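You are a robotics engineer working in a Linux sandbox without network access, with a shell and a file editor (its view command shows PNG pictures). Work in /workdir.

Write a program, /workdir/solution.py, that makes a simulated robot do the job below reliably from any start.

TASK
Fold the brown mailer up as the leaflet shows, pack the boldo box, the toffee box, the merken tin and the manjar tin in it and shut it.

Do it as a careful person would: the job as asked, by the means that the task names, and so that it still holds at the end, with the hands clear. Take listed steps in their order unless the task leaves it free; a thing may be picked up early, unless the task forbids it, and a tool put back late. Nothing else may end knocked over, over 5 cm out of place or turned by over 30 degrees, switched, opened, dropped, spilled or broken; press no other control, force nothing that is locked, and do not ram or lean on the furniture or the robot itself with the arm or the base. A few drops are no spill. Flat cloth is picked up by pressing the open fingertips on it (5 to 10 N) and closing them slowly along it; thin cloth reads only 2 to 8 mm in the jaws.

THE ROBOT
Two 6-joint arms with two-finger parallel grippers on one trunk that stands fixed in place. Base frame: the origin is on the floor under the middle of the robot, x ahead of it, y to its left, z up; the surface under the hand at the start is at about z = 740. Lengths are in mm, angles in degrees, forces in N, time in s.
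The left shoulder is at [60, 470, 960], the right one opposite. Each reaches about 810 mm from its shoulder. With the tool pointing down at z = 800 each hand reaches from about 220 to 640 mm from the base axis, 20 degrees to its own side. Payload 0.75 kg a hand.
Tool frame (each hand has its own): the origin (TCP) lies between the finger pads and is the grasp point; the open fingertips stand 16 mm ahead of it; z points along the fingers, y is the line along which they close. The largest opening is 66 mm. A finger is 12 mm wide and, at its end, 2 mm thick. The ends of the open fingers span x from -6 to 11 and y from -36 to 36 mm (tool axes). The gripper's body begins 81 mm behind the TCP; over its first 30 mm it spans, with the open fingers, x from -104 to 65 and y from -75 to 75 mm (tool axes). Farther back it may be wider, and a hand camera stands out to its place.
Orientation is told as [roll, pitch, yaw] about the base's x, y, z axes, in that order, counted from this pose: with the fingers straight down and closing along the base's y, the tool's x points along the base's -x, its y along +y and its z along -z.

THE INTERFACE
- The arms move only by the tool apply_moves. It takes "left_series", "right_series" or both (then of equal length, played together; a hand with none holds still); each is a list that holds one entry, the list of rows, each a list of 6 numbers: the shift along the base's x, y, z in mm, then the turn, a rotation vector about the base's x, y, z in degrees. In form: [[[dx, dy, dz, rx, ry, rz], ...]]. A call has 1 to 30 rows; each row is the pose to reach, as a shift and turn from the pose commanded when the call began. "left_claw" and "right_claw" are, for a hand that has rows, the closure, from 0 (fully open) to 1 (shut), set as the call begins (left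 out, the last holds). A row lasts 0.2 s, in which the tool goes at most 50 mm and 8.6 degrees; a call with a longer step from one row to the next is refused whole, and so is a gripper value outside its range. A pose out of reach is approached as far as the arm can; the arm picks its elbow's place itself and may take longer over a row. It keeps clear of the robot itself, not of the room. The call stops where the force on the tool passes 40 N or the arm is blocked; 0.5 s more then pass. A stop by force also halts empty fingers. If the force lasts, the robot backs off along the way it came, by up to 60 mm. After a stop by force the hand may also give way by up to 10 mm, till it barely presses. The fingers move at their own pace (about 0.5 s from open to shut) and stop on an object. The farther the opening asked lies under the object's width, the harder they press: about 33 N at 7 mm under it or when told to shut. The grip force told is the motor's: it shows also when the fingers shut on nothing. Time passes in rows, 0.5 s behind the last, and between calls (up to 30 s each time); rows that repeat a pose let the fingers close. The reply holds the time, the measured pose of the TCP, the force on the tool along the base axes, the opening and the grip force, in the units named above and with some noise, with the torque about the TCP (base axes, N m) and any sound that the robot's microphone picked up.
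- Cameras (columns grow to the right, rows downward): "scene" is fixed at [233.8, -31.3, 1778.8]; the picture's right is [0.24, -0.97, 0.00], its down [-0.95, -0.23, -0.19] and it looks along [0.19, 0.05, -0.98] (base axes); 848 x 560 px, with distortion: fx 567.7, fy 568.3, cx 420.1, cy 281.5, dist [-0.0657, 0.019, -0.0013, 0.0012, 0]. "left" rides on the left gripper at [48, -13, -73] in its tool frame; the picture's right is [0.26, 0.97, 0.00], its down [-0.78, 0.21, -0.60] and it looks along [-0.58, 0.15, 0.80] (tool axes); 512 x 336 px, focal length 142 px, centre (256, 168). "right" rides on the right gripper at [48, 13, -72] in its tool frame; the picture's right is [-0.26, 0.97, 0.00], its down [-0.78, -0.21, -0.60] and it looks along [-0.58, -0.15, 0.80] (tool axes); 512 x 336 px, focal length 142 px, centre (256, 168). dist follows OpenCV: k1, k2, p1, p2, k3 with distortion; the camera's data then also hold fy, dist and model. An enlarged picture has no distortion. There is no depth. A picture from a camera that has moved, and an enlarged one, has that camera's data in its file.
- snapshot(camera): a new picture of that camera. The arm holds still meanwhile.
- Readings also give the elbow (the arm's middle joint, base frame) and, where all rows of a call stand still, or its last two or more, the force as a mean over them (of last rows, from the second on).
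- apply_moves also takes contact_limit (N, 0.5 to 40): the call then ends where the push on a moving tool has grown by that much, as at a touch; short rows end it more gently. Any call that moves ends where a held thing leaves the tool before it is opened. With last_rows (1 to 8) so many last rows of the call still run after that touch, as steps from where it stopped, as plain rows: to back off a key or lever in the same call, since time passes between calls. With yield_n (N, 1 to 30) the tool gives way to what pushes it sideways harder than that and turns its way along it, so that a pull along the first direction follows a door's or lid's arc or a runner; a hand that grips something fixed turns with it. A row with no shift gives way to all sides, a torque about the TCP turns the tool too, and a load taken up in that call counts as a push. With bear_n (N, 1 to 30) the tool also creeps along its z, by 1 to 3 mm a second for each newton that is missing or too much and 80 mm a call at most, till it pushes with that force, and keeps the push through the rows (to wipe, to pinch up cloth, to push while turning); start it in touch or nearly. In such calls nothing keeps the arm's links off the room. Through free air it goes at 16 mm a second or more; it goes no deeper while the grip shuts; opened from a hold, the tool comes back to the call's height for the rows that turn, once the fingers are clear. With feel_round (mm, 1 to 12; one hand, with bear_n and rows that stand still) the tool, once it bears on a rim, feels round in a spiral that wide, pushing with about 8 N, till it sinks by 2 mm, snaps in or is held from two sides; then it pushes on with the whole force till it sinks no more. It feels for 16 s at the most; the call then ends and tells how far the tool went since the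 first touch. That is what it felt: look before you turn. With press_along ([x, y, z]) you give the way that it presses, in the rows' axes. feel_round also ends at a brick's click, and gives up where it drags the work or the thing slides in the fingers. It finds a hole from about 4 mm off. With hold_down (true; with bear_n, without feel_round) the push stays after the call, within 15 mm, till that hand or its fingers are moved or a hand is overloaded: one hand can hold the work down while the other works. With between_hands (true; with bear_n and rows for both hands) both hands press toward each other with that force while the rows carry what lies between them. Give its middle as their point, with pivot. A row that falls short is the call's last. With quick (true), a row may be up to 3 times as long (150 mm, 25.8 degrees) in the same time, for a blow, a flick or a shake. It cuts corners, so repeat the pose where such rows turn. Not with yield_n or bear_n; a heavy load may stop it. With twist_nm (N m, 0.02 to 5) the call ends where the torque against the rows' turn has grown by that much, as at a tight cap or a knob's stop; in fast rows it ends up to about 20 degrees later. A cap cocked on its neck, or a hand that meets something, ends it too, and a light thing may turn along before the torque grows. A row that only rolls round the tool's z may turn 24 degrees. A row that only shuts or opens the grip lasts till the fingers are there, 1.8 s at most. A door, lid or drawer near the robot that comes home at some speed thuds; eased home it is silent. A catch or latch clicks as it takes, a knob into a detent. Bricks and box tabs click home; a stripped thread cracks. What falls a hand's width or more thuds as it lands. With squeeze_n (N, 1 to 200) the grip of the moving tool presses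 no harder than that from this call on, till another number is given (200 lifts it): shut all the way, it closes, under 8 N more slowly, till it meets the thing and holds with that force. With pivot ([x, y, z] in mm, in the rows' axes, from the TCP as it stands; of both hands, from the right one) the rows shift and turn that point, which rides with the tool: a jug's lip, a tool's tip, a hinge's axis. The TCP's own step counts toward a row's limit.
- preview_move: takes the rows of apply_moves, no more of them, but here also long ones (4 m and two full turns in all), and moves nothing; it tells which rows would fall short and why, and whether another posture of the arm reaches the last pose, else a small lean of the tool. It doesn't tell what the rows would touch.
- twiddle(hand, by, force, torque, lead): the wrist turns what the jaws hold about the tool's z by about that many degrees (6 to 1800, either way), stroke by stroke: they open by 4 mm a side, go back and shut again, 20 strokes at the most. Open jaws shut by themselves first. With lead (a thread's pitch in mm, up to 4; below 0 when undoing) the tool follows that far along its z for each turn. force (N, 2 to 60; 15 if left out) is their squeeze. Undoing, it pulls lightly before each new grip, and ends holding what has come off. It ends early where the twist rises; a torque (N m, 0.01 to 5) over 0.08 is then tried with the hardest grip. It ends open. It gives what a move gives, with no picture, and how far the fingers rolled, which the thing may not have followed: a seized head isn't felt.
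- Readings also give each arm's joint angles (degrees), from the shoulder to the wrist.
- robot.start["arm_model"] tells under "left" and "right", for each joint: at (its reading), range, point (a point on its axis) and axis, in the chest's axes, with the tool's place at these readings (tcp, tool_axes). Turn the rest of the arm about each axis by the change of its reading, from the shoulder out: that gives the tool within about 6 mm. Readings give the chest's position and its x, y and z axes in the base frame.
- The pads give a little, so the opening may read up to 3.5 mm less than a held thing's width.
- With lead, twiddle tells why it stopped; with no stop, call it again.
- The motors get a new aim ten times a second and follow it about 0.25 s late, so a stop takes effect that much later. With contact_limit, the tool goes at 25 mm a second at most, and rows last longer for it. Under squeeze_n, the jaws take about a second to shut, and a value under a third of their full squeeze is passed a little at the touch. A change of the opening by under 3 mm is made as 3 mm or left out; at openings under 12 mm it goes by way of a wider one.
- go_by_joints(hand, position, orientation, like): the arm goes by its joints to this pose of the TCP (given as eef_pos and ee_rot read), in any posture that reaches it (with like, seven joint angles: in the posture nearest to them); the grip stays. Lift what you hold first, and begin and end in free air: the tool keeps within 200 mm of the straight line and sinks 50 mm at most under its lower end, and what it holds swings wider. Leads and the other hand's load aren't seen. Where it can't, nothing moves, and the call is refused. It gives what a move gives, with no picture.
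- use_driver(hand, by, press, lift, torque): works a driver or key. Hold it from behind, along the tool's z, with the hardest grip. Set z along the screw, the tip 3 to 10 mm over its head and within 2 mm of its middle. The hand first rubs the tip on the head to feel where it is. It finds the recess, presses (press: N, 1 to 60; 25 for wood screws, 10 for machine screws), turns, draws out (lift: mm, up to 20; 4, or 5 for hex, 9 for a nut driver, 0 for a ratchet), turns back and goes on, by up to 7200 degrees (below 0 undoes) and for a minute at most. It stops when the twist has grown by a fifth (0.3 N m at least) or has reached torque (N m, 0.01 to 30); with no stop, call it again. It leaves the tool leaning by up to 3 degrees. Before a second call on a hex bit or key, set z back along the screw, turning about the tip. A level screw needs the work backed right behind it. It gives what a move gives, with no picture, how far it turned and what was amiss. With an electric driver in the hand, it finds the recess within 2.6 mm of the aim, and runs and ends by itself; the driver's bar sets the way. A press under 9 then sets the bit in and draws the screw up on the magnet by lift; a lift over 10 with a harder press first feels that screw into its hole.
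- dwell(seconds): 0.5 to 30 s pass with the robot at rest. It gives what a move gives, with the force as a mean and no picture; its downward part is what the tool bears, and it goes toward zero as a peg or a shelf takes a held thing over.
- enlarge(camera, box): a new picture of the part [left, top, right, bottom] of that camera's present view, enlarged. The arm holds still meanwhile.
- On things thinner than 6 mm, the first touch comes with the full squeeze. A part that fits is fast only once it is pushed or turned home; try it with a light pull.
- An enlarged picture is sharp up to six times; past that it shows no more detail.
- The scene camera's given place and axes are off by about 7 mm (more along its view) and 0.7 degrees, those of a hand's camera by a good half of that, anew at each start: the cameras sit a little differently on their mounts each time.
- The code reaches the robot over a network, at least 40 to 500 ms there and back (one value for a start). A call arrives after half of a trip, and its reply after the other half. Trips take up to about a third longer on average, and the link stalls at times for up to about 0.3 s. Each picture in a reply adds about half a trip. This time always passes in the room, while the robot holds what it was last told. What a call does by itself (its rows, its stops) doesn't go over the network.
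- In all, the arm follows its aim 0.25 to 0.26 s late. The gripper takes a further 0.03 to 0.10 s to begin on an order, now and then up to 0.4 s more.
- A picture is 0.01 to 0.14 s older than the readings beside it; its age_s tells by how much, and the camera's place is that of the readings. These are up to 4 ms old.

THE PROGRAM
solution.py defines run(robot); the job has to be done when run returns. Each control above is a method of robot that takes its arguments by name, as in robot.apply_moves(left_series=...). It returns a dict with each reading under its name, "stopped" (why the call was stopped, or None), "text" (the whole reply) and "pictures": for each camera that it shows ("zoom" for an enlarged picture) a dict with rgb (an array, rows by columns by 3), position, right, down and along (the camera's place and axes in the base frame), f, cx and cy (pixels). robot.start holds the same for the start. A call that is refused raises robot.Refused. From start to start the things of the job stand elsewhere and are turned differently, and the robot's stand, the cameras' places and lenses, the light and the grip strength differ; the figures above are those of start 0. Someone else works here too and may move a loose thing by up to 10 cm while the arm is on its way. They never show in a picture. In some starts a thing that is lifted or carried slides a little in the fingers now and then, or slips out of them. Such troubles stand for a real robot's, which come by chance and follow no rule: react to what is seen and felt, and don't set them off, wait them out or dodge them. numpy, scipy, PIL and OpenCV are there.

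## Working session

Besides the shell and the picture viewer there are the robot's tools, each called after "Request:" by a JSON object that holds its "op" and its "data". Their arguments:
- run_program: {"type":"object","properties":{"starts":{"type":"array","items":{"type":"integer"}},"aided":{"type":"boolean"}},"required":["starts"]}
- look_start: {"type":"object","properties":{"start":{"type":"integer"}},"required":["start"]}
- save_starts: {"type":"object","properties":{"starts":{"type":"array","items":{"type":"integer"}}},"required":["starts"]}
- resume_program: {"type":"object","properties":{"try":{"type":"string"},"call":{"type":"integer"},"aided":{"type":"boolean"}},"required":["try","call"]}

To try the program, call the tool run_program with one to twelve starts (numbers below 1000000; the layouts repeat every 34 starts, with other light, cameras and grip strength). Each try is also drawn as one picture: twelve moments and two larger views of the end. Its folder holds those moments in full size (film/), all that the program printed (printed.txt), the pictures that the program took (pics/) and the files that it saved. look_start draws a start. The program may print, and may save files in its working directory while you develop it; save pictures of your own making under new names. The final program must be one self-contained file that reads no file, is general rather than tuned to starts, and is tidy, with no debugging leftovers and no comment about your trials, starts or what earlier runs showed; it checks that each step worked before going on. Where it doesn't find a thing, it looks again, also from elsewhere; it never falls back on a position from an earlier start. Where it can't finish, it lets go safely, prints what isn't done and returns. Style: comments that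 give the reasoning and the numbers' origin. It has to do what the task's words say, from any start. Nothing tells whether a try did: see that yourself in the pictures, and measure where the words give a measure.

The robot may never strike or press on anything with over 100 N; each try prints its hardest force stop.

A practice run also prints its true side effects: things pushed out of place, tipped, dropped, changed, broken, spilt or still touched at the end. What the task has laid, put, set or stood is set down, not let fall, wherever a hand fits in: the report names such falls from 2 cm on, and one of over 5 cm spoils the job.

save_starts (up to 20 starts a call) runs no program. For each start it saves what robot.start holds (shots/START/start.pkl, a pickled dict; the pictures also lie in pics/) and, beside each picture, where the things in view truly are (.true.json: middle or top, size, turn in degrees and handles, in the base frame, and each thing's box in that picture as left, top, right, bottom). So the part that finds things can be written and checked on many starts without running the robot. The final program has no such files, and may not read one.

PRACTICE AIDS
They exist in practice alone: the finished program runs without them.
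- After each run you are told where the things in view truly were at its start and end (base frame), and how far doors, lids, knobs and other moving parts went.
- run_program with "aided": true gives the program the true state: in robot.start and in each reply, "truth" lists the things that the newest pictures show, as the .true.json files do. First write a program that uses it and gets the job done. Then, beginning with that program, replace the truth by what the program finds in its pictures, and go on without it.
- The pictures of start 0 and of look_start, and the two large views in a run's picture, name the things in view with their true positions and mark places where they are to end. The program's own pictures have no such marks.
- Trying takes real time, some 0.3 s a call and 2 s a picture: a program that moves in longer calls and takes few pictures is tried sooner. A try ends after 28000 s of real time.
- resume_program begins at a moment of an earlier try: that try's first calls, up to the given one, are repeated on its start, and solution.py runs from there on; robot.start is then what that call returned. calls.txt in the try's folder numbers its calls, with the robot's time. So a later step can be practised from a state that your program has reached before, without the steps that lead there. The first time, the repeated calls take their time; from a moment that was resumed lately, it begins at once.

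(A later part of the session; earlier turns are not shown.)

```bash
cd /workdir; cat src/p1_base.py src/p2_model.py
```

```text
import cv2
import numpy as np
from scipy.ndimage import map_coordinates
from scipy.spatial.transform import Rotation

X, Y, Z = np.eye(3)
DOWN = np.diag([-1.0, 1, -1])       # tool axes with the fingers straight down, closing along y
TIP = np.array([2.5, 0, 16.0])      # midway between the fingertips, in tool axes
HANDS = ('left', 'right')
SIDE = {'left': 1, 'right': -1}


class Failed(Exception):
    """A step could not be done; the text says which."""


def vec(*a):
    return np.array(a, float)


def unit(v):
    return v / np.linalg.norm(v)


def rot(axis, deg=1.0):
    """Rotation matrix of the rotation vector axis * deg (degrees)."""
    x, y, z = np.radians(np.asarray(axis, float) * deg)
    a = (x * x + y * y + z * z) ** 0.5 + 1e-12
    k = np.array([[0, -z, y], [z, 0, -x], [-y, x, 0]]) / a
    return np.eye(3) + np.sin(a) * k + (1 - np.cos(a)) * k @ k


def rvec(R):
    return np.degrees(Rotation.from_matrix(R).as_rotvec())


def cross(a, b):
    return a[..., [1, 2, 0]] * b[..., [2, 0, 1]] - a[..., [2, 0, 1]] * b[..., [1, 2, 0]]


def refine(misses, x, prior, spread, tolerances):
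    """Gauss-Newton steps on misses (in units of their noise), with x held near its prior. Each step
    discounts the misses beyond its tolerance. Returns x and its remaining spread."""
    for tolerance in tolerances:
        r = misses(x)
        J = np.column_stack([(misses(x + 0.01 * step) - r) / 0.01 for step in np.diag(spread)])
        weight = 1 / (1 + (r / tolerance) ** 2)
        inverse = np.linalg.inv(J.T @ (weight[:, None] * J) + np.eye(len(x)))
        x = x - spread * (inverse @ (J.T @ (weight * r) + (x - prior) / spread))
    return x, spread * np.sqrt(np.diag(inverse))


def tool(azimuth, tilt, spin=0.0):
    """Tool axes with the fingers tilted from straight down toward the azimuth, then spun about
    themselves. With no spin the jaws close sideways, at +-90 in the plane of the tilt."""
    return rot(Z, azimuth) @ rot(Y, -tilt) @ DOWN @ rot(Z, spin)


def given_pose(picture):
    """A camera's place and its axes (right, down, along) as the robot tells them."""
    axes = np.column_stack([picture['right'], picture['down'], picture['along']])
    return np.array(picture['position'], float), Rotation.from_matrix(axes).as_matrix()


# ---------------------------------------------------------------- the arms

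class Arm:
    """One arm: where its tool truly is for given readings, and what to command to get there."""

    JOINTS = [0, 1, 3, 4, 5, 6]     # the third of the seven listed joints is a dummy
    # Corrections to the readings, with their expected size: joint zeros (deg), give under
    # gravity (deg per N m), the hand camera's seat (mm, deg) and the arm's foot (mm, deg).
    PRIOR = np.r_[np.zeros(6), 0, 0.25, 0.2, 0, 0, np.zeros(12)]
    SPREAD = np.r_[1, 1, 1, 3, 3, 3, 0.1, 0.2, 0.3, 0.3, 0.3, 3, 3, 3, 0.4, 0.4, 0.4, 10, 10, 10, 0.6, 0.6, 0.6]
    GIVE = vec(0.7, 0.16, 0.14, 0.85, 0.35, 2.0)     # of the joints' servos, degrees per N m

    def __init__(self, hand, start):
        model = start['arm_model'][hand]
        chest = np.array(start['chest position'], float)
        self.hand = hand
        self.zero = np.array(model['at'])[self.JOINTS]
        self.range = np.array(model['range'])[self.JOINTS]
        self.points = np.array(model['point'])[self.JOINTS] + chest
        self.axes = np.array([unit(a) for a in np.array(model['axis'])[self.JOINTS]])
        self.tcp = np.array(model['tcp']) + chest
        self.tcp_axes = Rotation.from_matrix(np.array(model['tool_axes']).T).as_matrix()
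        self.fix = self.PRIOR.copy()
        self.offset = (-8 * Z, np.eye(3))       # the robot itself allows for about so much sag
        self.read(start)
        self.restart()

    def chain(self, q):
        """Tip, tool axes, Jacobian (per degree) and gravity torques at joint angles q."""
        R, t, A, P = np.eye(3), np.zeros(3), np.zeros((6, 3)), np.zeros((6, 3))
        for i in range(6):
            A[i], P[i] = R @ self.axes[i], R @ self.points[i] + t
            r = rot(self.axes[i], q[i] - self.zero[i])
            t, R = t + R @ (self.points[i] - r @ self.points[i]), R @ r
        tcp, R = R @ self.tcp + t, R @ self.tcp_axes
        tip = tcp + R @ TIP
        # Link masses (kg) and their middles, estimated for an arm of this size.
        mass = vec(0, 0.8, 0.35, 0.4, 0.15, 0.65)
        middle = np.array([P[0], 0.3 * P[1] + 0.7 * P[2], (P[2] + P[3]) / 2, (P[3] + P[4]) / 2,
                           P[4] + 45 * R[:, 2], tcp + R @ vec(-15, 0, -105)])
        lever = np.cumsum((mass[:, None] * middle)[::-1], 0)[::-1] - np.cumsum(mass[::-1])[::-1, None] * P
        gravity = 9.81e-3 * (A * cross(lever, -Z)).sum(1)
        return tip, R, np.vstack([np.radians(cross(A, tip - P)).T, A.T]), gravity

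    def true(self, q, fix=None):
        """Like chain, for where the tool truly is when the joints read q."""
        fix = self.fix if fix is None else fix
        gravity = self.chain(q)[3]
        tip, R, J, _ = self.chain(q + fix[:6] + np.r_[0, fix[6:11]] * gravity)
        foot, turn = self.points[1], rot(fix[20:23])
        return foot + turn @ (tip - foot) + fix[17:20], turn @ R, J, gravity

    @staticmethod
    def solve(model, tip, R, q):
        """Joint angles near q at which the model reaches the pose, or None."""
        for _ in range(25):
            p, Q, J, _ = model(q)
            miss = np.r_[tip - p, rvec(R @ Q.T)]
            if np.abs(miss).max() < 0.02:
                return q
            step = np.linalg.solve(J.T @ J + 1e-5 * np.eye(6), J.T @ miss)
            q = q + step * min(1, 25 / np.abs(step).max())
        return None

    def reach(self, tip, R, q):
        """Joint readings for a true pose, or None if it lies within 4 degrees of a joint's stop."""
        q = self.solve(self.true, tip, R, q)
        inside = q is not None and (q > self.range[:, 0] + 4).all() and (q < self.range[:, 1] - 4).all()
        return q if inside else None

    def read(self, reply):
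        R = Rotation.from_euler('xyz', reply[self.hand + '_ee_rot'], degrees=True).as_matrix() @ DOWN
        self.reading = (np.array(reply[self.hand + '_eef_pos']) + R @ TIP, R)
        joints = np.array(reply[self.hand + '_joint angles'])[self.JOINTS]
        q = self.solve(self.chain, *self.reading, joints)
        self.q = joints if q is None else q
        self.tip, self.R = self.true(self.q)[:2]
        self.force = np.array(reply[self.hand + '_contact_force'])
        self.width = reply[self.hand + '_gripper_width']

    def restart(self):
        """Take the present pose as the commanded one, as the robot does after a stop."""
        self.command = self.reading
        self.aim, self.push = (self.tip, self.R), np.zeros(3)
        self.aim_q, self.strain, self.drag = self.q.copy(), np.zeros(6), np.zeros(6)

    def strain_for(self, q, push):
        """How far the soft joints must be commanded beyond q for the tip to push with that force."""
        return self.GIVE * (np.degrees(self.chain(q)[2][:3].T) @ push / 1000)

    def command_for(self, q, strain, drag):
        """The pose to command so that the joints come to rest at q. Each joint stops short by its
        friction on the side it comes from (drag, -1 to 1) and sags under gravity. The numbers
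        (degrees, and degrees per N m) were fitted to readings of free moves."""
        gravity = self.chain(q)[3]
        friction = vec(0.09, 0.28 + 0.07 * abs(gravity[1]), 0.45, 0.22, 0.2, 0.18)
        tip, R = self.chain(q + strain + friction * drag - vec(0, 0.15, 0.07, 0.4, 0.25, 0) * gravity)[:2]
        return tip + self.offset[0], self.offset[1] @ R

    def learn(self):
        """In free air, what is left between aim and pose is an offset of the command."""
        tip, R = self.chain(self.aim_q)[:2]
        self.offset = (self.offset[0] + tip - self.reading[0], R @ self.reading[1].T @ self.offset[1])
        self.aim_q = self.q.copy()

    def seat(self, picture):
        """The hand camera's nominal place and axes, from the tip and in tool axes."""
        tip, R = self.reading
        place, axes = given_pose(picture)
        return R.T @ (place - tip), R.T @ axes

    def camera(self, q, seat, fix=None):
        """The hand camera's true place and axes."""
        fix = self.fix if fix is None else fix
        tip, R = self.true(q, fix)[:2]
        return tip + R @ (seat[0] + fix[11:14]), R @ rot(fix[14:17]) @ seat[1]

    def calibrate(self, sights):
        """Fit the corrections to (joints, seat, measured camera pose); returns the misses in mm."""
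        def misses(fix):
            poses = [(self.camera(q, seat, fix), seen) for q, seat, seen in sights]
            return np.array([np.r_[p - seen[0], 3 * rvec(R @ seen[1].T)] for (p, R), seen in poses])

        # A picture places the camera to about 0.4 mm; one degree counts as 3 mm.
        self.fix = refine(lambda f: misses(f).ravel() / 0.4, self.fix, self.PRIOR, self.SPREAD, (30, 4, 2.5, 2.5))[0]
        self.tip, self.R = self.true(self.q)[:2]
        self.aim = self.true(self.aim_q)[:2]
        return np.linalg.norm(misses(self.fix), axis=1)


class Rig:
    """Moves the fingertips along paths given in true coordinates."""

    def __init__(self, robot):
        self.robot = robot
        self.arm = {h: Arm(h, robot.start) for h in HANDS}

    def take(self, reply):
        if 'left_eef_pos' in reply:
            for arm in self.arm.values():
                arm.read(reply)
        return reply

    def plan(self, ways, speed):
        """Rows for each hand. A way point is (tip, axes) or (tip, axes, force to push with);
        None keeps the tip or the axes as they are."""
        last = {h: (a.aim, a.push, a.aim_q, a.strain, a.drag) for h, a in self.arm.items() if h in ways}
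        rows = {h: [] for h in ways}
        for i in range(max(len(w) for w in ways.values())):
            legs = {}
            for h, way in ways.items():
                (p0, R0), f0 = last[h][:2]
                p1, R1, f1 = (*way[min(i, len(way) - 1)], np.zeros(3))[:3]
                legs[h] = (np.zeros(3) if p1 is None else p1 - p0, np.zeros(3) if R1 is None else rvec(R1 @ R0.T), f1 - f0)
            # A row lasts 0.2 s; 6.5 degrees leave room under the limit of 8.6 for friction's share.
            count = max(max(np.linalg.norm(leg, axis=1) / (0.2 * speed, 6.5, 5)) for leg in legs.values())
            count = max(1, int(np.ceil(count - 1e-6)))
            for h, (shift, turn, rise) in legs.items():
                for _ in range(count):
                    (p, R), push, q0, strain0, drag = last[h]
                    pose, push = (p + shift / count, rot(turn, 1 / count) @ R), push + rise / count
                    q = self.arm[h].reach(*pose, q0)
                    if q is None:
                        raise Failed(f'the {h} hand cannot reach {np.round(pose[0])}')
                    strain = self.arm[h].strain_for(q, push)
                    last[h] = (pose, push, q, strain, np.clip(drag + (q + strain - q0 - strain0) / 0.04, -1, 1))
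                    rows[h].append(last[h])
        return rows

    def move(self, ways, speed=150, claw=None, hold=0, free=False, **options):
        """Play way points of one or both hands; returns why the robot stopped, or None.
        free says that the move ends touching nothing, so its miss can be learned from."""
        rows = self.plan(ways, speed)
        steps = {h: [(row, self.arm[h].command_for(*row[2:])) for row in r + r[-1:] * hold] for h, r in rows.items()}
        steps = self.within_limits(steps)
        for first in range(0, len(next(iter(steps.values()))), 30):
            call = dict(options)
            for h, step in steps.items():
                tip, R = self.arm[h].command
                call[h + '_series'] = [[np.r_[p - Q @ TIP - tip + R @ TIP, rvec(Q @ R.T)].tolist()
                                        for _, (p, Q) in step[first:first + 30]]]
                if claw and h in claw:
                    call[h + '_claw'] = float(claw[h])
            reply = self.take(self.robot.apply_moves(**call))
            if reply['stopped'] or 'out of reach' in reply['text']:
                for arm in self.arm.values():
                    arm.restart()
                return reply['stopped'] or 'out of reach'
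            for h, step in steps.items():
                arm = self.arm[h]
                (arm.aim, arm.push, arm.aim_q, arm.strain, arm.drag), arm.command = step[first:first + 30][-1]
        for h in (ways if free is True else free or ()):
            self.arm[h].learn()
        return None

    def within_limits(self, steps):
        """Split the rows that the corrections have made longer than 50 mm or 8.6 degrees."""
        out = {h: [] for h in steps}
        last = {h: self.arm[h].command for h in steps}
        for both in zip(*steps.values()):
            legs = {h: (p - last[h][0], rvec(R @ last[h][1].T)) for h, (_, (p, R)) in zip(steps, both)}
            parts = 1 + int(max(max(np.linalg.norm(d) / 46, np.linalg.norm(w) / 8.4) for d, w in legs.values()))
            for h, (row, command) in zip(steps, both):
                out[h] += [(row, (last[h][0] + legs[h][0] * k / parts, rot(legs[h][1], k / parts) @ last[h][1]))
                           for k in range(1, parts + 1)]
                last[h] = command
        return out

    def settle(self, hands, within=0.8):
        """Repeat the last aim in free air till the tips are that close to it."""
        for _ in range(3):
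            off = [h for h in hands if np.linalg.norm(self.arm[h].tip - self.arm[h].aim[0]) > within]
            if not off:
                break
            self.move({h: [(None, None)] for h in off}, free=True)

    def picture(self, camera):
        return self.take(self.robot.snapshot(camera=camera))['pictures'][camera]

# ---------------------------------------------------------------- the mailer

# Flat blank, measured in enlarged pictures: u runs from the floor's middle toward the lid, v to the
# left, w up from the card's middle plane. A panel: its parent, a point and the direction of its
# crease (a positive turn folds it up), and its outline; the left half is given, the right mirrored.
CARD = 2.8
FRONT, LID, TUCK, TUCK_END = 56.5, 115.4, 225.0, 276.5          # creases along u
WING, EAR, OUTER, TOP, INNER, INNER_END = 91.8, 99.8, 103.4, 162.3, 169.0, 224.5    # along v
FRONT_END = 114.0
ACROSS = {
    'floor': (None, None, None, [(FRONT, OUTER), (-FRONT, OUTER)]),
    'front': ('floor', (-FRONT, 0), Y, [(-FRONT, EAR), (-FRONT_END, EAR), (-FRONT_END, 11), (-106, 7), (-104, 0)]),
    'back': ('floor', (FRONT, 0), -Y, [(LID, EAR), (FRONT, EAR)]),
    'lid': ('back', (LID, 0), -Y, [(TUCK, WING), (LID, WING)]),
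    'tuck': ('lid', (TUCK, 0), -Y, [(TUCK_END, 66), (274.9, 74), (270.3, 80.8), (263.5, 85.4), (255.5, 87), (TUCK, 87)]),
}
SIDEWAYS = {
    'front ear': ('front', (0, EAR), X, [(-59.5, EAR), (-59.5, 146.5), (-64, 151), (-97, 151), (-111, 127), (-112.5, EAR)]),
    'back ear': ('back', (0, EAR), X, [(112.5, EAR), (111, 127), (97, 151), (64, 151), (59.5, 146.5), (59.5, EAR)]),
    'outer': ('floor', (0, OUTER), X, [(57.5, OUTER), (57.5, TOP), (-57.5, TOP), (-57.5, OUTER)]),
    'top': ('outer', (0, TOP), X, [(53.5, TOP), (53.5, INNER), (-53.5, INNER), (-53.5, TOP)]),
    'inner': ('top', (0, INNER), X, [(53.2, INNER), (50, INNER_END), (-50, INNER_END), (-53.2, INNER)]),
    'wing': ('lid', (0, WING), X, [(218, WING), (200, 141), (164, 141), (141, 127), (129.5, 116.5), (122, 107), (116.5, WING)]),
}


def all_panels():
    panels = {}
    for name, (parent, point, axis, half) in ACROSS.items():
        panels[name] = (parent, point, axis, np.array(half + [(u, -v) for u, v in half[::-1] if v]))
    for hand, s in SIDE.items():
        for name, (parent, point, axis, outline) in SIDEWAYS.items():
            parent = parent if parent in ACROSS else f'{hand} {parent}'
            panels[f'{hand} {name}'] = (parent, (0, s * point[1]), s * axis, np.array(outline[::s]) * (1, s))
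    return panels


PANELS = all_panels()


class Mailer:
    """Where the mailer lies and how far each crease is folded."""

    def __init__(self, origin, yaw, folds=None):
        self.origin, self.yaw = np.array(origin, float), yaw       # the table under the floor's middle
        self.folds = {name: 0.0 for name in PANELS if name != 'floor'} | (folds or {})

    def but(self, folds):
        return Mailer(self.origin, self.yaw, self.folds | folds)

    def at(self, u, v, z=0.0):
        """A point given in the mailer's own axes, z above the table."""
        return self.origin + rot(Z, self.yaw) @ vec(u, v, z)

    def along(self, u, v, z=0.0):
        return rot(Z, self.yaw) @ vec(u, v, z)

    def own(self, point):
        return rot(Z, -self.yaw) @ (point - self.origin)

    def frame(self, name):
        """Turn and shift that take a panel's flat (u, v, w) to the base frame."""
        parent, point, axis, _ = PANELS[name]
        if parent is None:
            return rot(Z, self.yaw), self.origin + CARD / 2 * Z
        R, t = self.frame(parent)
        turn, point = rot(axis, self.folds[name]), vec(*point, 0)
        return R @ turn, t + R @ (point - turn @ point)

    def on(self, name, u, v, w=0.0):
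        R, t = self.frame(name)
        return R @ vec(u, v, w) + t
```

```bash
cd /workdir; cat dev/x0.py dev/x1.py dev/x2.py dev/x3.py dev/e18.py
```

```text
def lean(m, az, tilt, s):
    """tool for the hand of side s; az: direction the fingers point to, in the mailer's axes; jaws close in the plane of the tilt"""
    return tool(m.yaw + az, tilt, -90 * s)
def finger(point, R, width, outward):
    return point - R[:, 1] * np.sign(R[:, 1] @ outward) * width / 2
SNAP = set()
HAND = {1: 'left', -1: 'right'}
def mover(rig):
    def go(tag, ways, speed=100, **k):
        r = rig.move(ways, speed, **k); keep = LAST['r']
        if tag in SNAP: rig.robot.snapshot(camera='scene')
        LAST['r'] = keep; m = truth_mailer()
        log(f'[{CALLS[0]}]', tag, *[f"{h[0]} {m.own(rig.arm[h].tip)} e {rig.arm[h].tip - rig.arm[h].aim[0]} F {np.round(rig.arm[h].force).astype(int)} w{rig.arm[h].width:.0f}" for h in ways],
            '|', m.origin[:2], m.yaw, TRUTH['brown mailer']['tilt'], ' '.join(f'{short(k)}={v:.0f}' for k, v in m.folds.items() if abs(v) > 1.5))
        return r
    return go
def low(R, width=0):
    return 8 * abs(R[2, 0]) + (width / 2 + 2) * abs(R[2, 1])
def hold(go, m, H, u, v, R, force=15):
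    go('above', {H: [(m.at(u, v, 30), R)]}, 200, claw={H: 1}, free=True)
    go('hold', {H: [(m.at(u, v, CARD + low(R)), None), (None, None, -force * Z)]}, 60)
class Flap:
    def __init__(s, hinge, out, L, R): s.hinge, s.out, s.L, s.R = hinge, out, L, R
    def pad(s, h, z, push=np.zeros(3)):
        return (finger(s.hinge + h * s.out + (z + 8 * abs(s.R[2, 0])) * Z, s.R, 66, s.out), s.R, push)
    def arc(s, th, f=8, d=0):
        c, n = np.cos(np.radians(th)), np.sin(np.radians(th))
        return s.pad(s.L * c + 1.4 * n, 1.4 + s.L * n - 1.4 * c - d, -f * (c * s.out + n * Z))
    def where(s, arm):
        p = arm.tip + arm.R[:, 1] * np.sign(arm.R[:, 1] @ s.out) * 33 - s.hinge; h, z = p @ s.out, p[2] - 8 * abs(s.R[2, 0]); return f'(r {np.hypot(h, z - 1.4) - s.L:.1f} z {z:.1f} a {np.degrees(np.arctan2(z, h)):.0f})'
def padlift(rig, go, flaps, top=42, F=8):
    def each(f): return {h: f(k) for h, k in flaps.items()}
    def where(): log('   at', *[k.where(rig.arm[h]) for h, k in flaps.items()])
    go('above', each(lambda k: [k.pad(k.L + 3, 40)]), 200, claw=each(lambda k: 0), free=list(flaps))
    go('pre', each(lambda k: [k.pad(k.L + 3, 10)]), free=list(flaps))
    go('touch', each(lambda k: [k.pad(k.L + 3, 0), k.pad(k.L + 3, 0, -5 * Z)]), 40); where()
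    go('push', each(lambda k: [k.pad(k.L, 0, -6 * Z - 5 * k.out), k.pad(k.L, 0, -6 * Z - F * k.out)]), 40); where()
    if STEP:
        for t in (0, 4, 8, 14, 20, 30, 40, top + 8): go(f'lift{t}', each(lambda k: [k.arc(t, F)]), 40); where()
    else: go('lift', each(lambda k: [k.arc(t, F) for t in np.arange(0, top + 11, 4)]), 40, hold=3); where()
    go('off', each(lambda k: [k.arc(top, F), k.arc(top - 8, 5), k.arc(top - 16, 2), k.pad(k.L + 7, k.L * 0.35), k.pad(k.L + 7, 5)]), 40)
STEP = False
def begin(robot):
    rig = Rig(robot); c = TRUTH['brown mailer']['centre']; n = {313: 20, 358: 23, 333: 14}[int(c[0])]
    for h in HANDS:
        a = rig.arm[h]; a.fix = np.array(FIX[n][h]); a.read(robot.start); a.restart()
    rig.move({h: [(vec(330, 250 * s, 900), DOWN)] for h, s in SIDE.items()}, 200, free=True)
    rig.picture('scene')
    return rig
def edgeroll(rig, go, h, P, o, L, R0, th0, tops, S=15, N=16, b=5, wait=0, release=True, pin=None):
    """P: point on the crease at the table; o: outward; L: crease to edge"""
    a = cross(o, Z); c, n = np.cos(np.radians(th0)), np.sin(np.radians(th0))
    edge = L * c + 1.4 * n; w0 = min(66, edge + b + 3.5 + 8 * n); pre = -3.5 if th0 < 5 else 0
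    B = P - (b + 1) * o + (CARD + 7 * abs(R0[2, 0]) + (1.2 if pre else 0)) * Z
    def pose(r, w, push=0, up=0, slip=0):
        T = rot(a, r); return (B + slip * o + T @ ((w / 2 + 1) * o + up * Z), T @ R0, -push * Z)
    go('over', {h: [pose(pre, w0, 0, 90)]}, 200, claw={h: 1 - w0 / 66}, squeeze_n=200)
    go('above', {h: [pose(pre, w0, 0, 20 + L * n)]}, 150, free=[h])
    go('pre', {h: [pose(pre, w0, 0, 8)]}, 60, free=[h])
    go('down', {h: [pose(pre, w0), pose(pre, w0, N)]}, 40)
    w = edge + b - 2
    go('shut', {h: [pose(pre, w, N, 0, 1)]}, 40, claw={h: 1 - (edge - 7) / 66}, squeeze_n=S, hold=5)
    if pre: B = B - 1.2 * Z
    for r in tops:
        w = rig.arm[h].width + 2; slip = np.clip(edge + b - w, 0, b)
        if go(f'roll{r}', {h: [pose(x, w, N, 0, slip) for x in np.linspace(pre, r, 5)[1:]]}, 60): break
        pre = r
        log('      T', LAST['r'][h + '_wrist_torque'], 'rot err', rvec(rig.arm[h].R @ rig.arm[h].aim[1].T))
    if pin: pin()
    if wait: rig.take(rig.robot.dwell(seconds=wait))
    if release:
        back = (0.57 if wait else 0.5) * (th0 + pre) - th0 + 2
        w = rig.arm[h].width + 2; slip = np.clip(edge + b - w, 0, b)
        go('back', {h: [pose(x, w, N, 0, slip) for x in np.linspace(pre, back, 5)[1:]] + [pose(back, w, 6, 0, slip)]}, 60)
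        w1 = min(66, w + 3)
        go('open', {h: [pose(back, w1, 0, 1, slip)]}, 60, claw={h: 1 - w1 / 66}, hold=3)
        go('up', {h: [pose(back, w1, 0, 70, slip)]}, 100)
    return pose
def faceroll(rig, go, h, P, o, L, R0, th0, tops, r=15, N=10, wait=0):
    a = cross(o, Z); H = P + 1.4 * Z; c, n = np.cos(np.radians(th0)), np.sin(np.radians(th0))
    def pose(th, push=0, up=0):
        T = rot(a, th - 90); return (H + T @ ((r + up) * Z), T @ R0, -push * Z)
    w0 = min(66, (L - r) * c + 26); mid = (L + r) / 2 * c
    go('over', {h: [(H + mid * o + 95 * Z, R0)]}, 200, claw={h: 1 - w0 / 66}, squeeze_n=200, free=[h])
    go('down', {h: [(H + mid * o + r * Z, R0)]}, 80, free=[h])
    go('shut', {h: [pose(90)]}, 25, claw={h: 1}, hold=4)
    th = 90
    for t in tops:
        if go(f'roll{t}', {h: [pose(x, N) for x in np.linspace(th, t, 5)[1:]]}, 60): break
        th = t; log('      T', LAST['r'][h + '_wrist_torque'], 'rot err', rvec(rig.arm[h].R @ rig.arm[h].aim[1].T))
    rig.take(rig.robot.dwell(seconds=wait)); go('held', {h: [pose(th, N)]})
    go('back', {h: [pose(x, N) for x in np.linspace(th, 88, 6)[1:]] + [pose(88)]}, 60)
    go('open', {h: [pose(85)]}, 60, claw={h: 1 - 24 / 66}, hold=3)
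    go('up', {h: [pose(85, 0, 70)]}, 100)
def drag(rig, go, m, goal, N=4):
    def ways(f): return {h: f(s) for h, s in SIDE.items()}
    def P(k, s, z, push=0): return (k.at(25, 130 * s, z), lean(k, -90 * s, 12, s), -push * Z)
    go('above', ways(lambda s: [P(m, s, 70), P(m, s, 15)]), 200, claw=ways(lambda s: 1), free=True)
    go('press', ways(lambda s: [P(m, s, CARD), P(m, s, CARD, N)]), 50)
    mids = [Mailer(m.origin + k * (goal.origin - m.origin), m.yaw + k * (goal.yaw - m.yaw)) for k in np.linspace(0, 1, 7)[1:]]
    go('drag', ways(lambda s: [P(k, s, CARD, N) for k in mids]), 50)
    for _ in range(3):
        miss = {h: (P(goal, s, 0)[0] - rig.arm[h].tip) * (1, 1, 0) for h, s in SIDE.items()}
        if max(np.linalg.norm(d) for d in miss.values()) < 3: break
        go('more', {h: [(rig.arm[h].aim[0] + 0.8 * miss[h], None, -N * Z)] for h in HANDS}, 30)
    go('up', {h: [(rig.arm[h].tip, None), (rig.arm[h].tip + 90 * Z, None)] for h in HANDS}, 80)
def sideroll(rig, go, s, m, e, th0, tops, tau=33, v=124, r=38, N=6, wait=0, w0=56):
    h = HAND[s]; a = cross(m.along(e, 0), Z); H = m.at(e * FRONT, s * v, 1.4); R0 = rot(m.along(1, 0), -s * tau) @ tool(m.yaw, 0, -90 * s)
    def pose(th, push=0, back=0):
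        T = rot(a, th - 90); return (H + T @ (r * Z - back * R0[:, 2]), T @ R0, -push * Z)
    go('over', {h: [pose(80, 0, 130), pose(th0, 0, 90)]}, 200, claw={h: 1 - w0 / 66}, squeeze_n=200, free=[h])
    go('in', {h: [pose(th0)]}, 60, free=[h])
    go('shut', {h: [pose(th0)]}, 25, claw={h: 1}, hold=6)
    th = th0
    for t in tops:
        if go(f'roll{t}', {h: [pose(x, N) for x in np.linspace(th, t, 5)[1:]]}, 60): break
        th = t; log('      T', LAST['r'][h + '_wrist_torque'], 'rot err', rvec(rig.arm[h].R @ rig.arm[h].aim[1].T), rig.arm[h].q)
    rig.take(rig.robot.dwell(seconds=wait)); go('held', {h: [pose(th, N)]})
    go('back', {h: [pose(x, N) for x in np.linspace(th, 86, 8)[1:]] + [pose(86)]}, 60)
    go('open', {h: [pose(84)]}, 60, claw={h: 1 - 30 / 66}, hold=3)
    go('out', {h: [pose(84, 0, 90)]}, 100)
def park(go, h): go('park', {h: [(vec(330, 380 * SIDE[h], 940), DOWN)]}, 250)

def pin(go, s, u=0, v=85, force=10, tilt=20):
    m = truth_mailer(); R = tool(m.yaw - 90 * s, tilt, 180); H = HAND[s]
    go('pin above', {H: [(m.at(u, s * v + s * 30, 110), R), (m.at(u, s * v, 15), R)]}, 200, claw={H: 1}, free=True)
    go('pin', {H: [(m.at(u, s * v, CARD + low(R)), None), (None, None, -force * Z)]}, 60)
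def unpin(rig, go, s):
    a = rig.arm[HAND[s]]; go('unpin', {HAND[s]: [(None, None), (a.aim[0] - 120 * a.R[:, 2], None)]}, 120)
def earlift(rig, go, s, e, top=20):
    m = truth_mailer(); h = HAND[s]
    pin(go, -s, u=70 * e, force=14)
    padlift(rig, go, {h: Flap(m.at(80 * e, EAR * s), m.along(0, s), 51.2, lean(m, -90 * s, 8, s))}, top=top, F=7)
    go('clear', {h: [(rig.arm[h].aim[0] + 70 * Z, None)]})
def earroll(rig, go, s, e, tau, v, top=54, S=20, N=10, wait=0, pin=None):
    m = truth_mailer(); h = HAND[s]; arm = rig.arm[h]; o = m.along(e, 0); a = cross(o, Z); name = 'back' if e > 0 else 'front'
    R0 = rot(m.along(1, 0), -s * tau) @ tool(m.yaw, 0, 90 * s if tau < 20 else -90 * s); H = m.at(e * FRONT, s * v, 1.4)
    ear = f'{h} {name} ear'; p0, p1 = [(m.on(ear, e * u, s * v) - H) @ o for u in (59.5, 111)]
    mid, w0 = (p0 + p1) / 2, min(66, p1 - p0 + 14); z = 1.4 + 7 * abs(R0[2, 0])
    def pose(r, push=0, up=0): T = rot(a, r); return (H + T @ (mid * o + z * Z + up * -R0[:, 2]), T @ R0, -push * Z)
    go('over', {h: [(pose(0, 0, 110)[0], tool(m.yaw, 0)), pose(0, 0, 90)]}, 200, claw={h: 1 - w0 / 66}, squeeze_n=200, free=[h])
    go('pre', {h: [pose(0, 0, 10)]}, 80, free=[h])
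    go('down', {h: [pose(0, 0, 1)]}, 40)
    go('shut', {h: [pose(0, 0, 1)]}, 40, claw={h: 1 - (p1 - p0 - 14) / 66}, squeeze_n=S, hold=5); log('      grip', LAST['r'][h + '_grip_force'], 'edge', p0, p1)
    r0 = 0
    for r in (10, top):
        if go(f'roll{r}', {h: [pose(x, N) for x in np.linspace(r0, r, 5)]}, 60): break
        r0 = r; log('      grip', LAST['r'][h + '_grip_force'], 'rot err', rvec(arm.R @ arm.aim[1].T))
    if pin: pin()
    if wait: rig.take(rig.robot.dwell(seconds=wait))
    th0 = m.folds[name]; back = 0.55 * (th0 + r0) - th0 + 8
    go('back', {h: [pose(x, N) for x in np.linspace(r0, back, 5)[1:]] + [pose(back, N)]}, 60)
    w1 = min(66, arm.width + 7)
    go('open', {h: [pose(back, 4)]}, 60, claw={h: 1 - w1 / 66}, hold=3)
    go('up1', {h: [pose(back, 0, 12)]}, 60)
    go('up', {h: [pose(back, 0, 70), (pose(back, 0, 70)[0] + 30 * Z, R0)]}, 100)
LIMIT = 900
@guarded
def run(robot):
    rig = restore(robot); go = mover(rig); m = truth_mailer()
    s = 1; SNAP.update(('unpin', 'out'))
    drag(rig, go, m, Mailer((335, 30, 740), -15))
    for e in (1, -1):
        earlift(rig, go, s, e, 45); unpin(rig, go, -s); park(go, HAND[-s]); mark(f'ear{e}', rig)
        for k, (tau, v, top) in enumerate(((-8, 124, 55), (30, 118, 48))):
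            earroll(rig, go, s, e, tau, v, top, wait=10, pin=lambda: pin(go, -s, u=-15 * e))
            unpin(rig, go, -s); mark(f'r{e}{k}', rig)
    zoom(rig, m.at(0, 0, 50), 200)
```

```bash
cd /workdir; cat dev/b.sh dev/mk.py dev/harness.py dev/dog.py dev/dry.py dev/off.py; cat dev/e19.py dev/e20.py | head -80
```

```text
#!/bin/bash
# b.sh eNN run mark
cd /workdir/dev; cat x[0-9].py $1.py > _e.py; python3 mk.py _e.py $2 $3 && timeout 300 python3 dry.py
"""mk.py experiment.py [rundir mark]: builds ../solution.py"""
import sys,glob,pickle,base64,os
os.chdir('/workdir/dev')
parts=[open(f).read() for f in sorted(glob.glob('../src/p*.py'))]+[open('harness.py').read()]
fix=pickle.load(open('fix.pkl','rb'))
parts.append('FIX = '+repr({s:{h:[round(float(x),3) for x in v] for h,v in d.items()} for s,d in fix.items()})+'\n')
if len(sys.argv)>2:
    d=sys.argv[2]; d=d if os.path.isdir(d) else glob.glob(f'../runs/{d}*')[0]
    n,b=pickle.load(open(d+'/marks.pkl','rb'))[sys.argv[3]]
    parts.append(f'RESUME = ({n}, {base64.b64encode(b)!r})\n'); print('resume',os.path.basename(d),'call',n)
else: parts.append('RESUME = None\n')
parts+=[open(sys.argv[1]).read(),open('dog.py').read()]
src='\n'.join(parts); compile(src,'solution.py','exec'); open('../solution.py','w').write(src)

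# ---------------------------------------------------------------- practice harness
import pickle, base64, traceback, builtins
np.set_printoptions(precision=1, suppress=True, linewidth=220)
_log = open('log.txt', 'w')
def log(*a): builtins.print(*a, file=_log, flush=True)
TRUTH = {}; CALLS = [0]; MARKS = {}; LAST = {}
SHORT = {'left': 'L', 'right': 'R', 'front': 'f', 'back': 'b', 'outer': 'out', 'inner': 'in', 'wall': '', 'lid wing': 'wing', ' flap': '', ' ': ''}
def short(k):
    for a, b in SHORT.items(): k = k.replace(a, b)
    return k
def note_truth(r):
    for t in r.get('truth') or []: TRUTH[t['name'].replace('brown mailer ', '')] = dict(t, call=CALLS[0])
def angles(tag=''):
    if 'brown mailer' not in TRUTH: return
    m = TRUTH['brown mailer']
    log('   >>', tag, m['centre'], m['yaw'] + 90, 'tilt', m['tilt'], ' '.join(f"{short(k)}={t['now']:.0f}" for k, t in sorted(TRUTH.items()) if abs(t.get('now', 0)) > 0.9))
def show(rig, tag, hs=HANDS, M=None):
    f = (lambda p: p) if M is None else M
    log(f"[{CALLS[0]}] {tag}", *[f"| {h[0]} {f(rig.arm[h].tip)} err {rig.arm[h].tip - rig.arm[h].aim[0]} F {np.round(rig.arm[h].force).astype(int)} w {rig.arm[h].width:.1f}" for h in hs])
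class Logged:
    def __init__(s, robot): s._r = robot; s.start = robot.start; s.Refused = robot.Refused; note_truth(robot.start)
    def __getattr__(s, k):
        f = getattr(s._r, k)
        def g(*a, **kw):
            r = f(*a, **kw); CALLS[0] += 1; note_truth(r); LAST['r'] = r
            extra = [l for l in r['text'].split('\n') if l and not l.startswith(('t:', 'stops so far', 'left_', 'right_', 'chest', 'left joints', 'right joints', 'truth', 'picture'))]
            if extra and k not in ('snapshot', 'enlarge'): log(f'   ![{CALLS[0]}]', ' / '.join(extra)[:300])
            return r
        return g
def _flat(o):
    if isinstance(o, Logged) or type(o).__name__ == 'Watched': return ('@robot',)
    if globals().get(type(o).__name__) is type(o): return ('@obj', id(o), type(o).__name__, _flat(o.__dict__))
    if type(o) is dict: return {k: _flat(v) for k, v in o.items()}
    if type(o) in (list, tuple): return type(o)(_flat(v) for v in o)
    return o
def _build(o, robot, seen):
    if type(o) is tuple and o and isinstance(o[0], str) and o[0] == '@robot': return robot
    if type(o) is tuple and o and isinstance(o[0], str) and o[0] == '@obj':
        if o[1] not in seen:
            c = globals()[o[2]]; seen[o[1]] = x = c.__new__(c); x.__dict__.update(_build(o[3], robot, seen))
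        return seen[o[1]]
    if type(o) is dict: return {k: _build(v, robot, seen) for k, v in o.items()}
    if type(o) in (list, tuple): return type(o)(_build(v, robot, seen) for v in o)
    return o
def mark(name, obj):
    """state to resume from"""
    sc = {k: v for k, v in LAST.get('scene', {}).items() if k != 'rgb'}
    MARKS[name] = (CALLS[0], pickle.dumps((_flat(obj), TRUTH, sc)))
    pickle.dump(MARKS, open('marks.pkl', 'wb')); log(f'--- mark {name} at call {CALLS[0]}')
def restore(robot):
    CALLS[0] = RESUME[0]; obj, truth, sc = pickle.loads(base64.b64decode(RESUME[1]))
    TRUTH.update(truth); note_truth(robot.start); LAST['scene'] = sc
    return _build(obj, robot, {})
def zoom(rig, P, half=150):
    p = LAST.get('scene') or rig.robot.start['pictures'].get('scene') or rig.picture('scene'); LAST['scene'] = p
    d = np.array(P) - p['position']; z = d @ p['along']
    c = vec(p['cx'] + p['f'] * (d @ p['right']) / z, p['cy'] + p['f'] * (d @ p['down']) / z); w = half * p['f'] / z
    return rig.take(rig.robot.enlarge(camera='scene', box=[int(c[0] - 1.5 * w), int(c[1] - w), int(c[0] + 1.5 * w), int(c[1] + w)]))['pictures']['zoom']
def true_frame():
    m = TRUTH['brown mailer']; return vec(*m['centre'][:2], 740), rot(Z, m['yaw'] + 90)
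def M(u, v, z=0.):
    o, R = true_frame(); return o + R @ vec(u, v, z)
def Mi(p):
    o, R = true_frame(); return R.T @ (p - o)
def guarded(f):
    def run(robot):
        try: f(Logged(robot))
        except Exception: log(traceback.format_exc()[-900:]); builtins.print('EXC', traceback.format_exc()[-200:])
    return run
def truth_mailer():
    m = TRUTH['brown mailer']; f = {}
    for k, t in TRUTH.items():
        if 'now' in t:
            n = k.replace(' wall top', ' top').replace(' wall', '').replace('lid wing', 'wing').replace(' flap', ''); f[n] = t['now']
    out = Mailer([*m['centre'][:2], 740], m['yaw'] + 90, f)
    for name, e, kids in (('back', 1, ('lid', 'left lid wing', 'right lid wing', 'left back ear', 'right back ear')), ('front', -1, ('left front ear', 'right front ear'))):
        age = TRUTH.get(name + ' wall', {}).get('call', -1)
        for k in kids:
            t = TRUTH.get(k)
            if t and t.get('call', -1) > age and abs(t['now']) < 12 and abs(f.get('lid', 0)) < 3:
                p = out.own(np.array(t['centre'])); age = t['call']; out.folds[name] = np.degrees(np.arctan2(p[2] - 1.4, e * p[0] - FRONT))
    return out

import threading as _th, os as _os, sys as _sys, time as _time, faulthandler as _fh
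_inner_run = run
def run(robot):
    """practice only: end the process if it computes for 120 s without a call, or runs past the limit"""
    beat = [_time.time()]; t0 = _time.time()
    class Watched:
        def __getattr__(s, k):
            f = getattr(robot, k)
            if k in ('start', 'Refused'): return f
            def g(*a, **kw):
                beat[0] = None
                try: return f(*a, **kw)
                finally: beat[0] = _time.time()
            return g
    def dog():
        while True:
            _time.sleep(2); b = beat[0]
            if (b and _time.time() - b > 120) or _time.time() - t0 > globals().get('LIMIT', 900):
                _fh.dump_traceback(file=open('dog.txt', 'w')); _os._exit(3)
    _th.Thread(target=dog, daemon=True).start()
    _inner_run(Watched())
"""dry run of ../solution.py (a resume build) on a kinematic stand-in; catches exceptions and reach errors"""
import os,pickle,base64,copy,sys
os.makedirs('/workdir/tmp/dry',exist_ok=True); os.chdir('/workdir/tmp/dry')
G={'__name__':'sol'}; exec(compile(open('/workdir/solution.py').read(),'solution.py','exec'),G); globals().update({k:G[k] for k in ('np','Rotation','rot','DOWN','TIP','HANDS')})
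class Fake:
    class Refused(Exception): pass
    def __init__(s):
        o=G['_build'](pickle.loads(base64.b64decode(G['RESUME'][1]))[0],None,{}); rig=getattr(o,'rig',o); s.arm=rig.arm
        s.cmd={h:(a.command[0]-a.command[1]@TIP,a.command[1]) for h,a in s.arm.items()}; s.w={h:a.width for h,a in s.arm.items()}; s.q={h:a.q for h,a in s.arm.items()}
        s.start=s.reply()
    def reply(s):
        r={'text':'','stopped':None,'pictures':{k:{'position':np.array([0,0,1700.]),'along':np.array([0,0,-1.]),'right':np.array([0,-1.,0]),'down':np.array([-1.,0,0]),'f':500,'cx':0,'cy':0,'rgb':np.zeros((336,512,3),'u1')} for k in('scene','zoom','left','right')}}
        for h,a in s.arm.items():
            p,R=a.chain(s.q[h])[:2]; r[h+'_eef_pos']=p-R@TIP; r[h+'_ee_rot']=Rotation.from_matrix(R@DOWN.T).as_euler('xyz',degrees=True)
            r[h+'_joint angles']=np.insert(s.q[h],2,0); r[h+'_contact_force']=[0,0,0]; r[h+'_wrist_torque']=[0,0,0]; r[h+'_gripper_width']=s.w[h]; r[h+'_grip_force']=0
        return r
    def apply_moves(s,**k):
        for h,a in s.arm.items():
            if h+'_series' not in k: continue
            p0,R0=s.cmd[h]
            for row in np.array(k[h+'_series'][0]):
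                p,R=p0+row[:3],rot(row[3:])@R0; q=a.solve(a.chain,p+R@TIP+8*np.array([0,0,1]),R,s.q[h])
                if q is None: print('no ik',h,p); continue
                if np.abs(q-s.q[h]).max()>25: print('fast joints',h,np.round(s.q[h]),np.round(q))
                s.q[h]=q
            s.cmd[h]=(p,R)
            if h+'_claw' in k: s.w[h]=66*(1-k[h+'_claw'])
        return s.reply()
    def __getattr__(s,k): return lambda *a,**kw: s.reply()
G['_inner_run'](Fake())
L=open('log.txt').read().split('\n'); print('\n'.join(l[:150] for l in L[-(4 if any('Traceback' in l or 'Error' in l or 'Failed' in l for l in L) else 2):])); print([l.split()[1] for l in L if l.startswith('[')][-3:])
import pickle, glob, numpy as np
exec(''.join(open(f).read() for f in sorted(glob.glob('/workdir/src/p*.py'))))
exec(open('/workdir/dev/x0.py').read())
np.set_printoptions(precision=1, suppress=True, linewidth=200)
def start(n): return pickle.load(open(f'/workdir/shots/{n}/start.pkl','rb'))
def track(arm, poses, q=None, n=12):
    """joints along straight legs; returns list of q or None"""
    q = arm.q if q is None else q; out=[]
    p0,R0 = arm.true(q)[:2]
    for p1,R1 in poses:
        w = rvec(R1@R0.T)
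        for k in range(1,n+1):
            q2 = arm.solve(arm.true, p0+(p1-p0)*k/n, rot(w,k/n)@R0, q)
            if q2 is None: out.append(None); return out
            q=q2
        out.append(q); p0,R0=p1,R1
    return out
def boxpts(x0,x1,y0,y1,d0,d1,n=5):
    g=np.array(np.meshgrid(*[np.linspace(0,1,n)]*3)).reshape(3,-1).T; g=g[((g==0)|(g==1)).any(1)]
    return np.array([x0,y0,-d0])+g*[x1-x0,y1-y0,d0-d1]
def hull(w,hand):
    P={}
    for nm,s in (('fing+',1),('fing-',-1)):
        pts=[]
        for d in (0,4,8,13,19,26,34,42,51,60,74,88):
            hx=np.interp(d,[0,60,68,88],[7,30,30,20]); t=np.interp(d,[0,58,88],[2,27,25])
            pts+=[(x,s*(w/2+y),-d) for x in np.linspace(-hx,hx,5) for y in (0,t/2,t)]
        P[nm]=np.array(pts)
    P['rail']=np.vstack([boxpts(-32,24,y,y+38,88,111,4) for y in (-76,-38,0,38)])
    P['motor']=boxpts(-35,20,-22,22,111,150,4); P['wrist']=boxpts(-28,28,-32,32,150,230)
    P['d405']=np.array([(x,y,-d) for x0,d0,x1,d1 in((-104,110,-55,128),(-107,135,-70,150),(-55,128,-35,135)) for k in np.linspace(0,1,5) for x,d in [(x0+k*(x1-x0),d0+k*(d1-d0))] for y in np.linspace(-24,24,4)])
    c=-13*SIDE[hand]; P['cube']=boxpts(36,63,c-13,c+13,84,108,3)
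    return P
def polydist(P,poly):
    a=poly; b=np.roll(poly,-1,0); e=b-a; d=P[:,None]-a
    t=np.clip((d*e).sum(2)/np.maximum((e*e).sum(1),1e-9),0,1); dist=np.linalg.norm(d-t[...,None]*e,axis=2).min(1)
    cr=((a[:,1]>P[:,None,1])!=(b[:,1]>P[:,None,1]))&(P[:,None,0]<a[:,0]+(P[:,None,1]-a[:,1])*e[:,0]/np.where(e[:,1]==0,1e-9,e[:,1]))
    return np.where(cr.sum(1)%2==1,0,dist),np.where(cr.sum(1)%2==1,dist,0)
def clear(m,hand,tip,R,w,other=None,lim=8):
    out=[]; H={k:tip+p@R.T for k,p in hull(w,hand).items()}
    for k,P in H.items():
        z=P[:,2].min()-740
        if z<lim: out.append(f'{k}/table {z:.0f}')
        pl=np.maximum(P[:,0]-164,P[:,2]-828).min()
        if pl<lim: out.append(f'{k}/plate {pl:.0f}')
        for n in PANELS:
            Q,t=m.frame(n); L=(P-t)@Q; o,i=polydist(L[:,:2],PANELS[n][3]); d=np.hypot(o,L[:,2]).min()-1.4
            ins=o==0
            if ins.any() and L[ins,2].min()<0<L[ins,2].max(): d=-min(-L[ins,2].min(),L[ins,2].max(),i[np.abs(L[:,2])<12].max(initial=0))-1.4
            if d<lim and (t+Q@vec(*PANELS[n][3].mean(0),0))[2]>743: out.append(f'{k}/{n} {d:.0f}')
    if other:
        O=np.vstack([other[1]+p@other[2].T for p in hull(other[3],other[0]).values()]); A=np.vstack(list(H.values()))
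        from scipy.spatial import cKDTree; out.append(f'hands {cKDTree(O).query(A)[0].min():.0f}')
    return ', '.join(out)
def ik(arm,tip,R):
    """all postures: both wrist flips, wrapped"""
    q0=arm.solve(arm.true,tip-215*R[:,2]-215*Z,DOWN,arm.q); out=[]
    if q0 is None: return []
    for q4 in (0,60,-60,120,-120):
        for q5 in (50,-40):
            for q6 in (-100,0,100):
                q=arm.solve(arm.true,tip,R,np.r_[q0[:3],q4,q5,q6])
                if q is not None:
                    q=(q+180)%360-180
                    if not any(np.abs(q-p).max()<8 for p in out): out.append(q)
        if len(out)>1: break
    return [np.round(q).astype(int) for q in sorted(out,key=lambda q:-q[4])]
LIMIT = 900
@guarded
def run(robot):
    rig = restore(robot); go0 = mover(rig); m = truth_mailer()
    def go(tag, ways, speed=100, **k):
        r = go0(tag, ways, speed, **k); a = rig.arm['right']
        log('      rot err', rvec(a.R @ a.aim[1].T), 'tips', *[m.own(a.tip + q * a.R[:, 1] * a.width / 2) for q in (1, -1)], LAST['r']['right_grip_force'])
        if tag in ('down', 'shut', 'roll5'): rig.robot.enlarge(camera='right', box=[166, 90, 406, 250])
        return r
    s = -1; W = HAND[s]
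    edgeroll(rig, go, W, m.at(FRONT, 123 * s), m.along(1, 0), 54.7, tool(m.yaw, 0, 90 * s), 0, (5,), release=False)
LIMIT = 900
@guarded
def run(robot):
    rig = restore(robot); go = mover(rig); m = truth_mailer()
    s = -1; h = HAND[s]; arm = rig.arm[h]
    R = rot(m.along(0, -1), 5) @ tool(m.yaw, 0, 90 * s)
    def B(): d = arm.R[:, 1] * np.sign(arm.R[:, 1] @ m.along(1, 0)) * arm.width / 2; return m.own(arm.tip - d)
    def at(u, v, z, push=0): return (m.at(u, v, z) + R[:, 1] * np.sign(R[:, 1] @ m.along(1, 0)) * 30, R, -push * Z)
    rig.move({h: [at(55, -121, 60)]}, 200, claw={h: 6 / 66}, free=True)
    for v, us in ((-121, np.arange(55, 64.1, 1)), (-75, np.arange(-61, -50, 1.2))):
        rig.move({h: [at(us[0], v, 12)]}, 100, free=True)
        out = []
        for u in us:
            rig.move({h: [at(u, v, 14), at(u, v, 2.8), at(u, v, 2.8, 14)]}, 60); p = B(); out.append(f'{p[0]:.1f}:{p[2]:.1f}')
            rig.move({h: [at(u, v, 14)]}, 60)
        log(v, *out, truth_mailer().origin)
```

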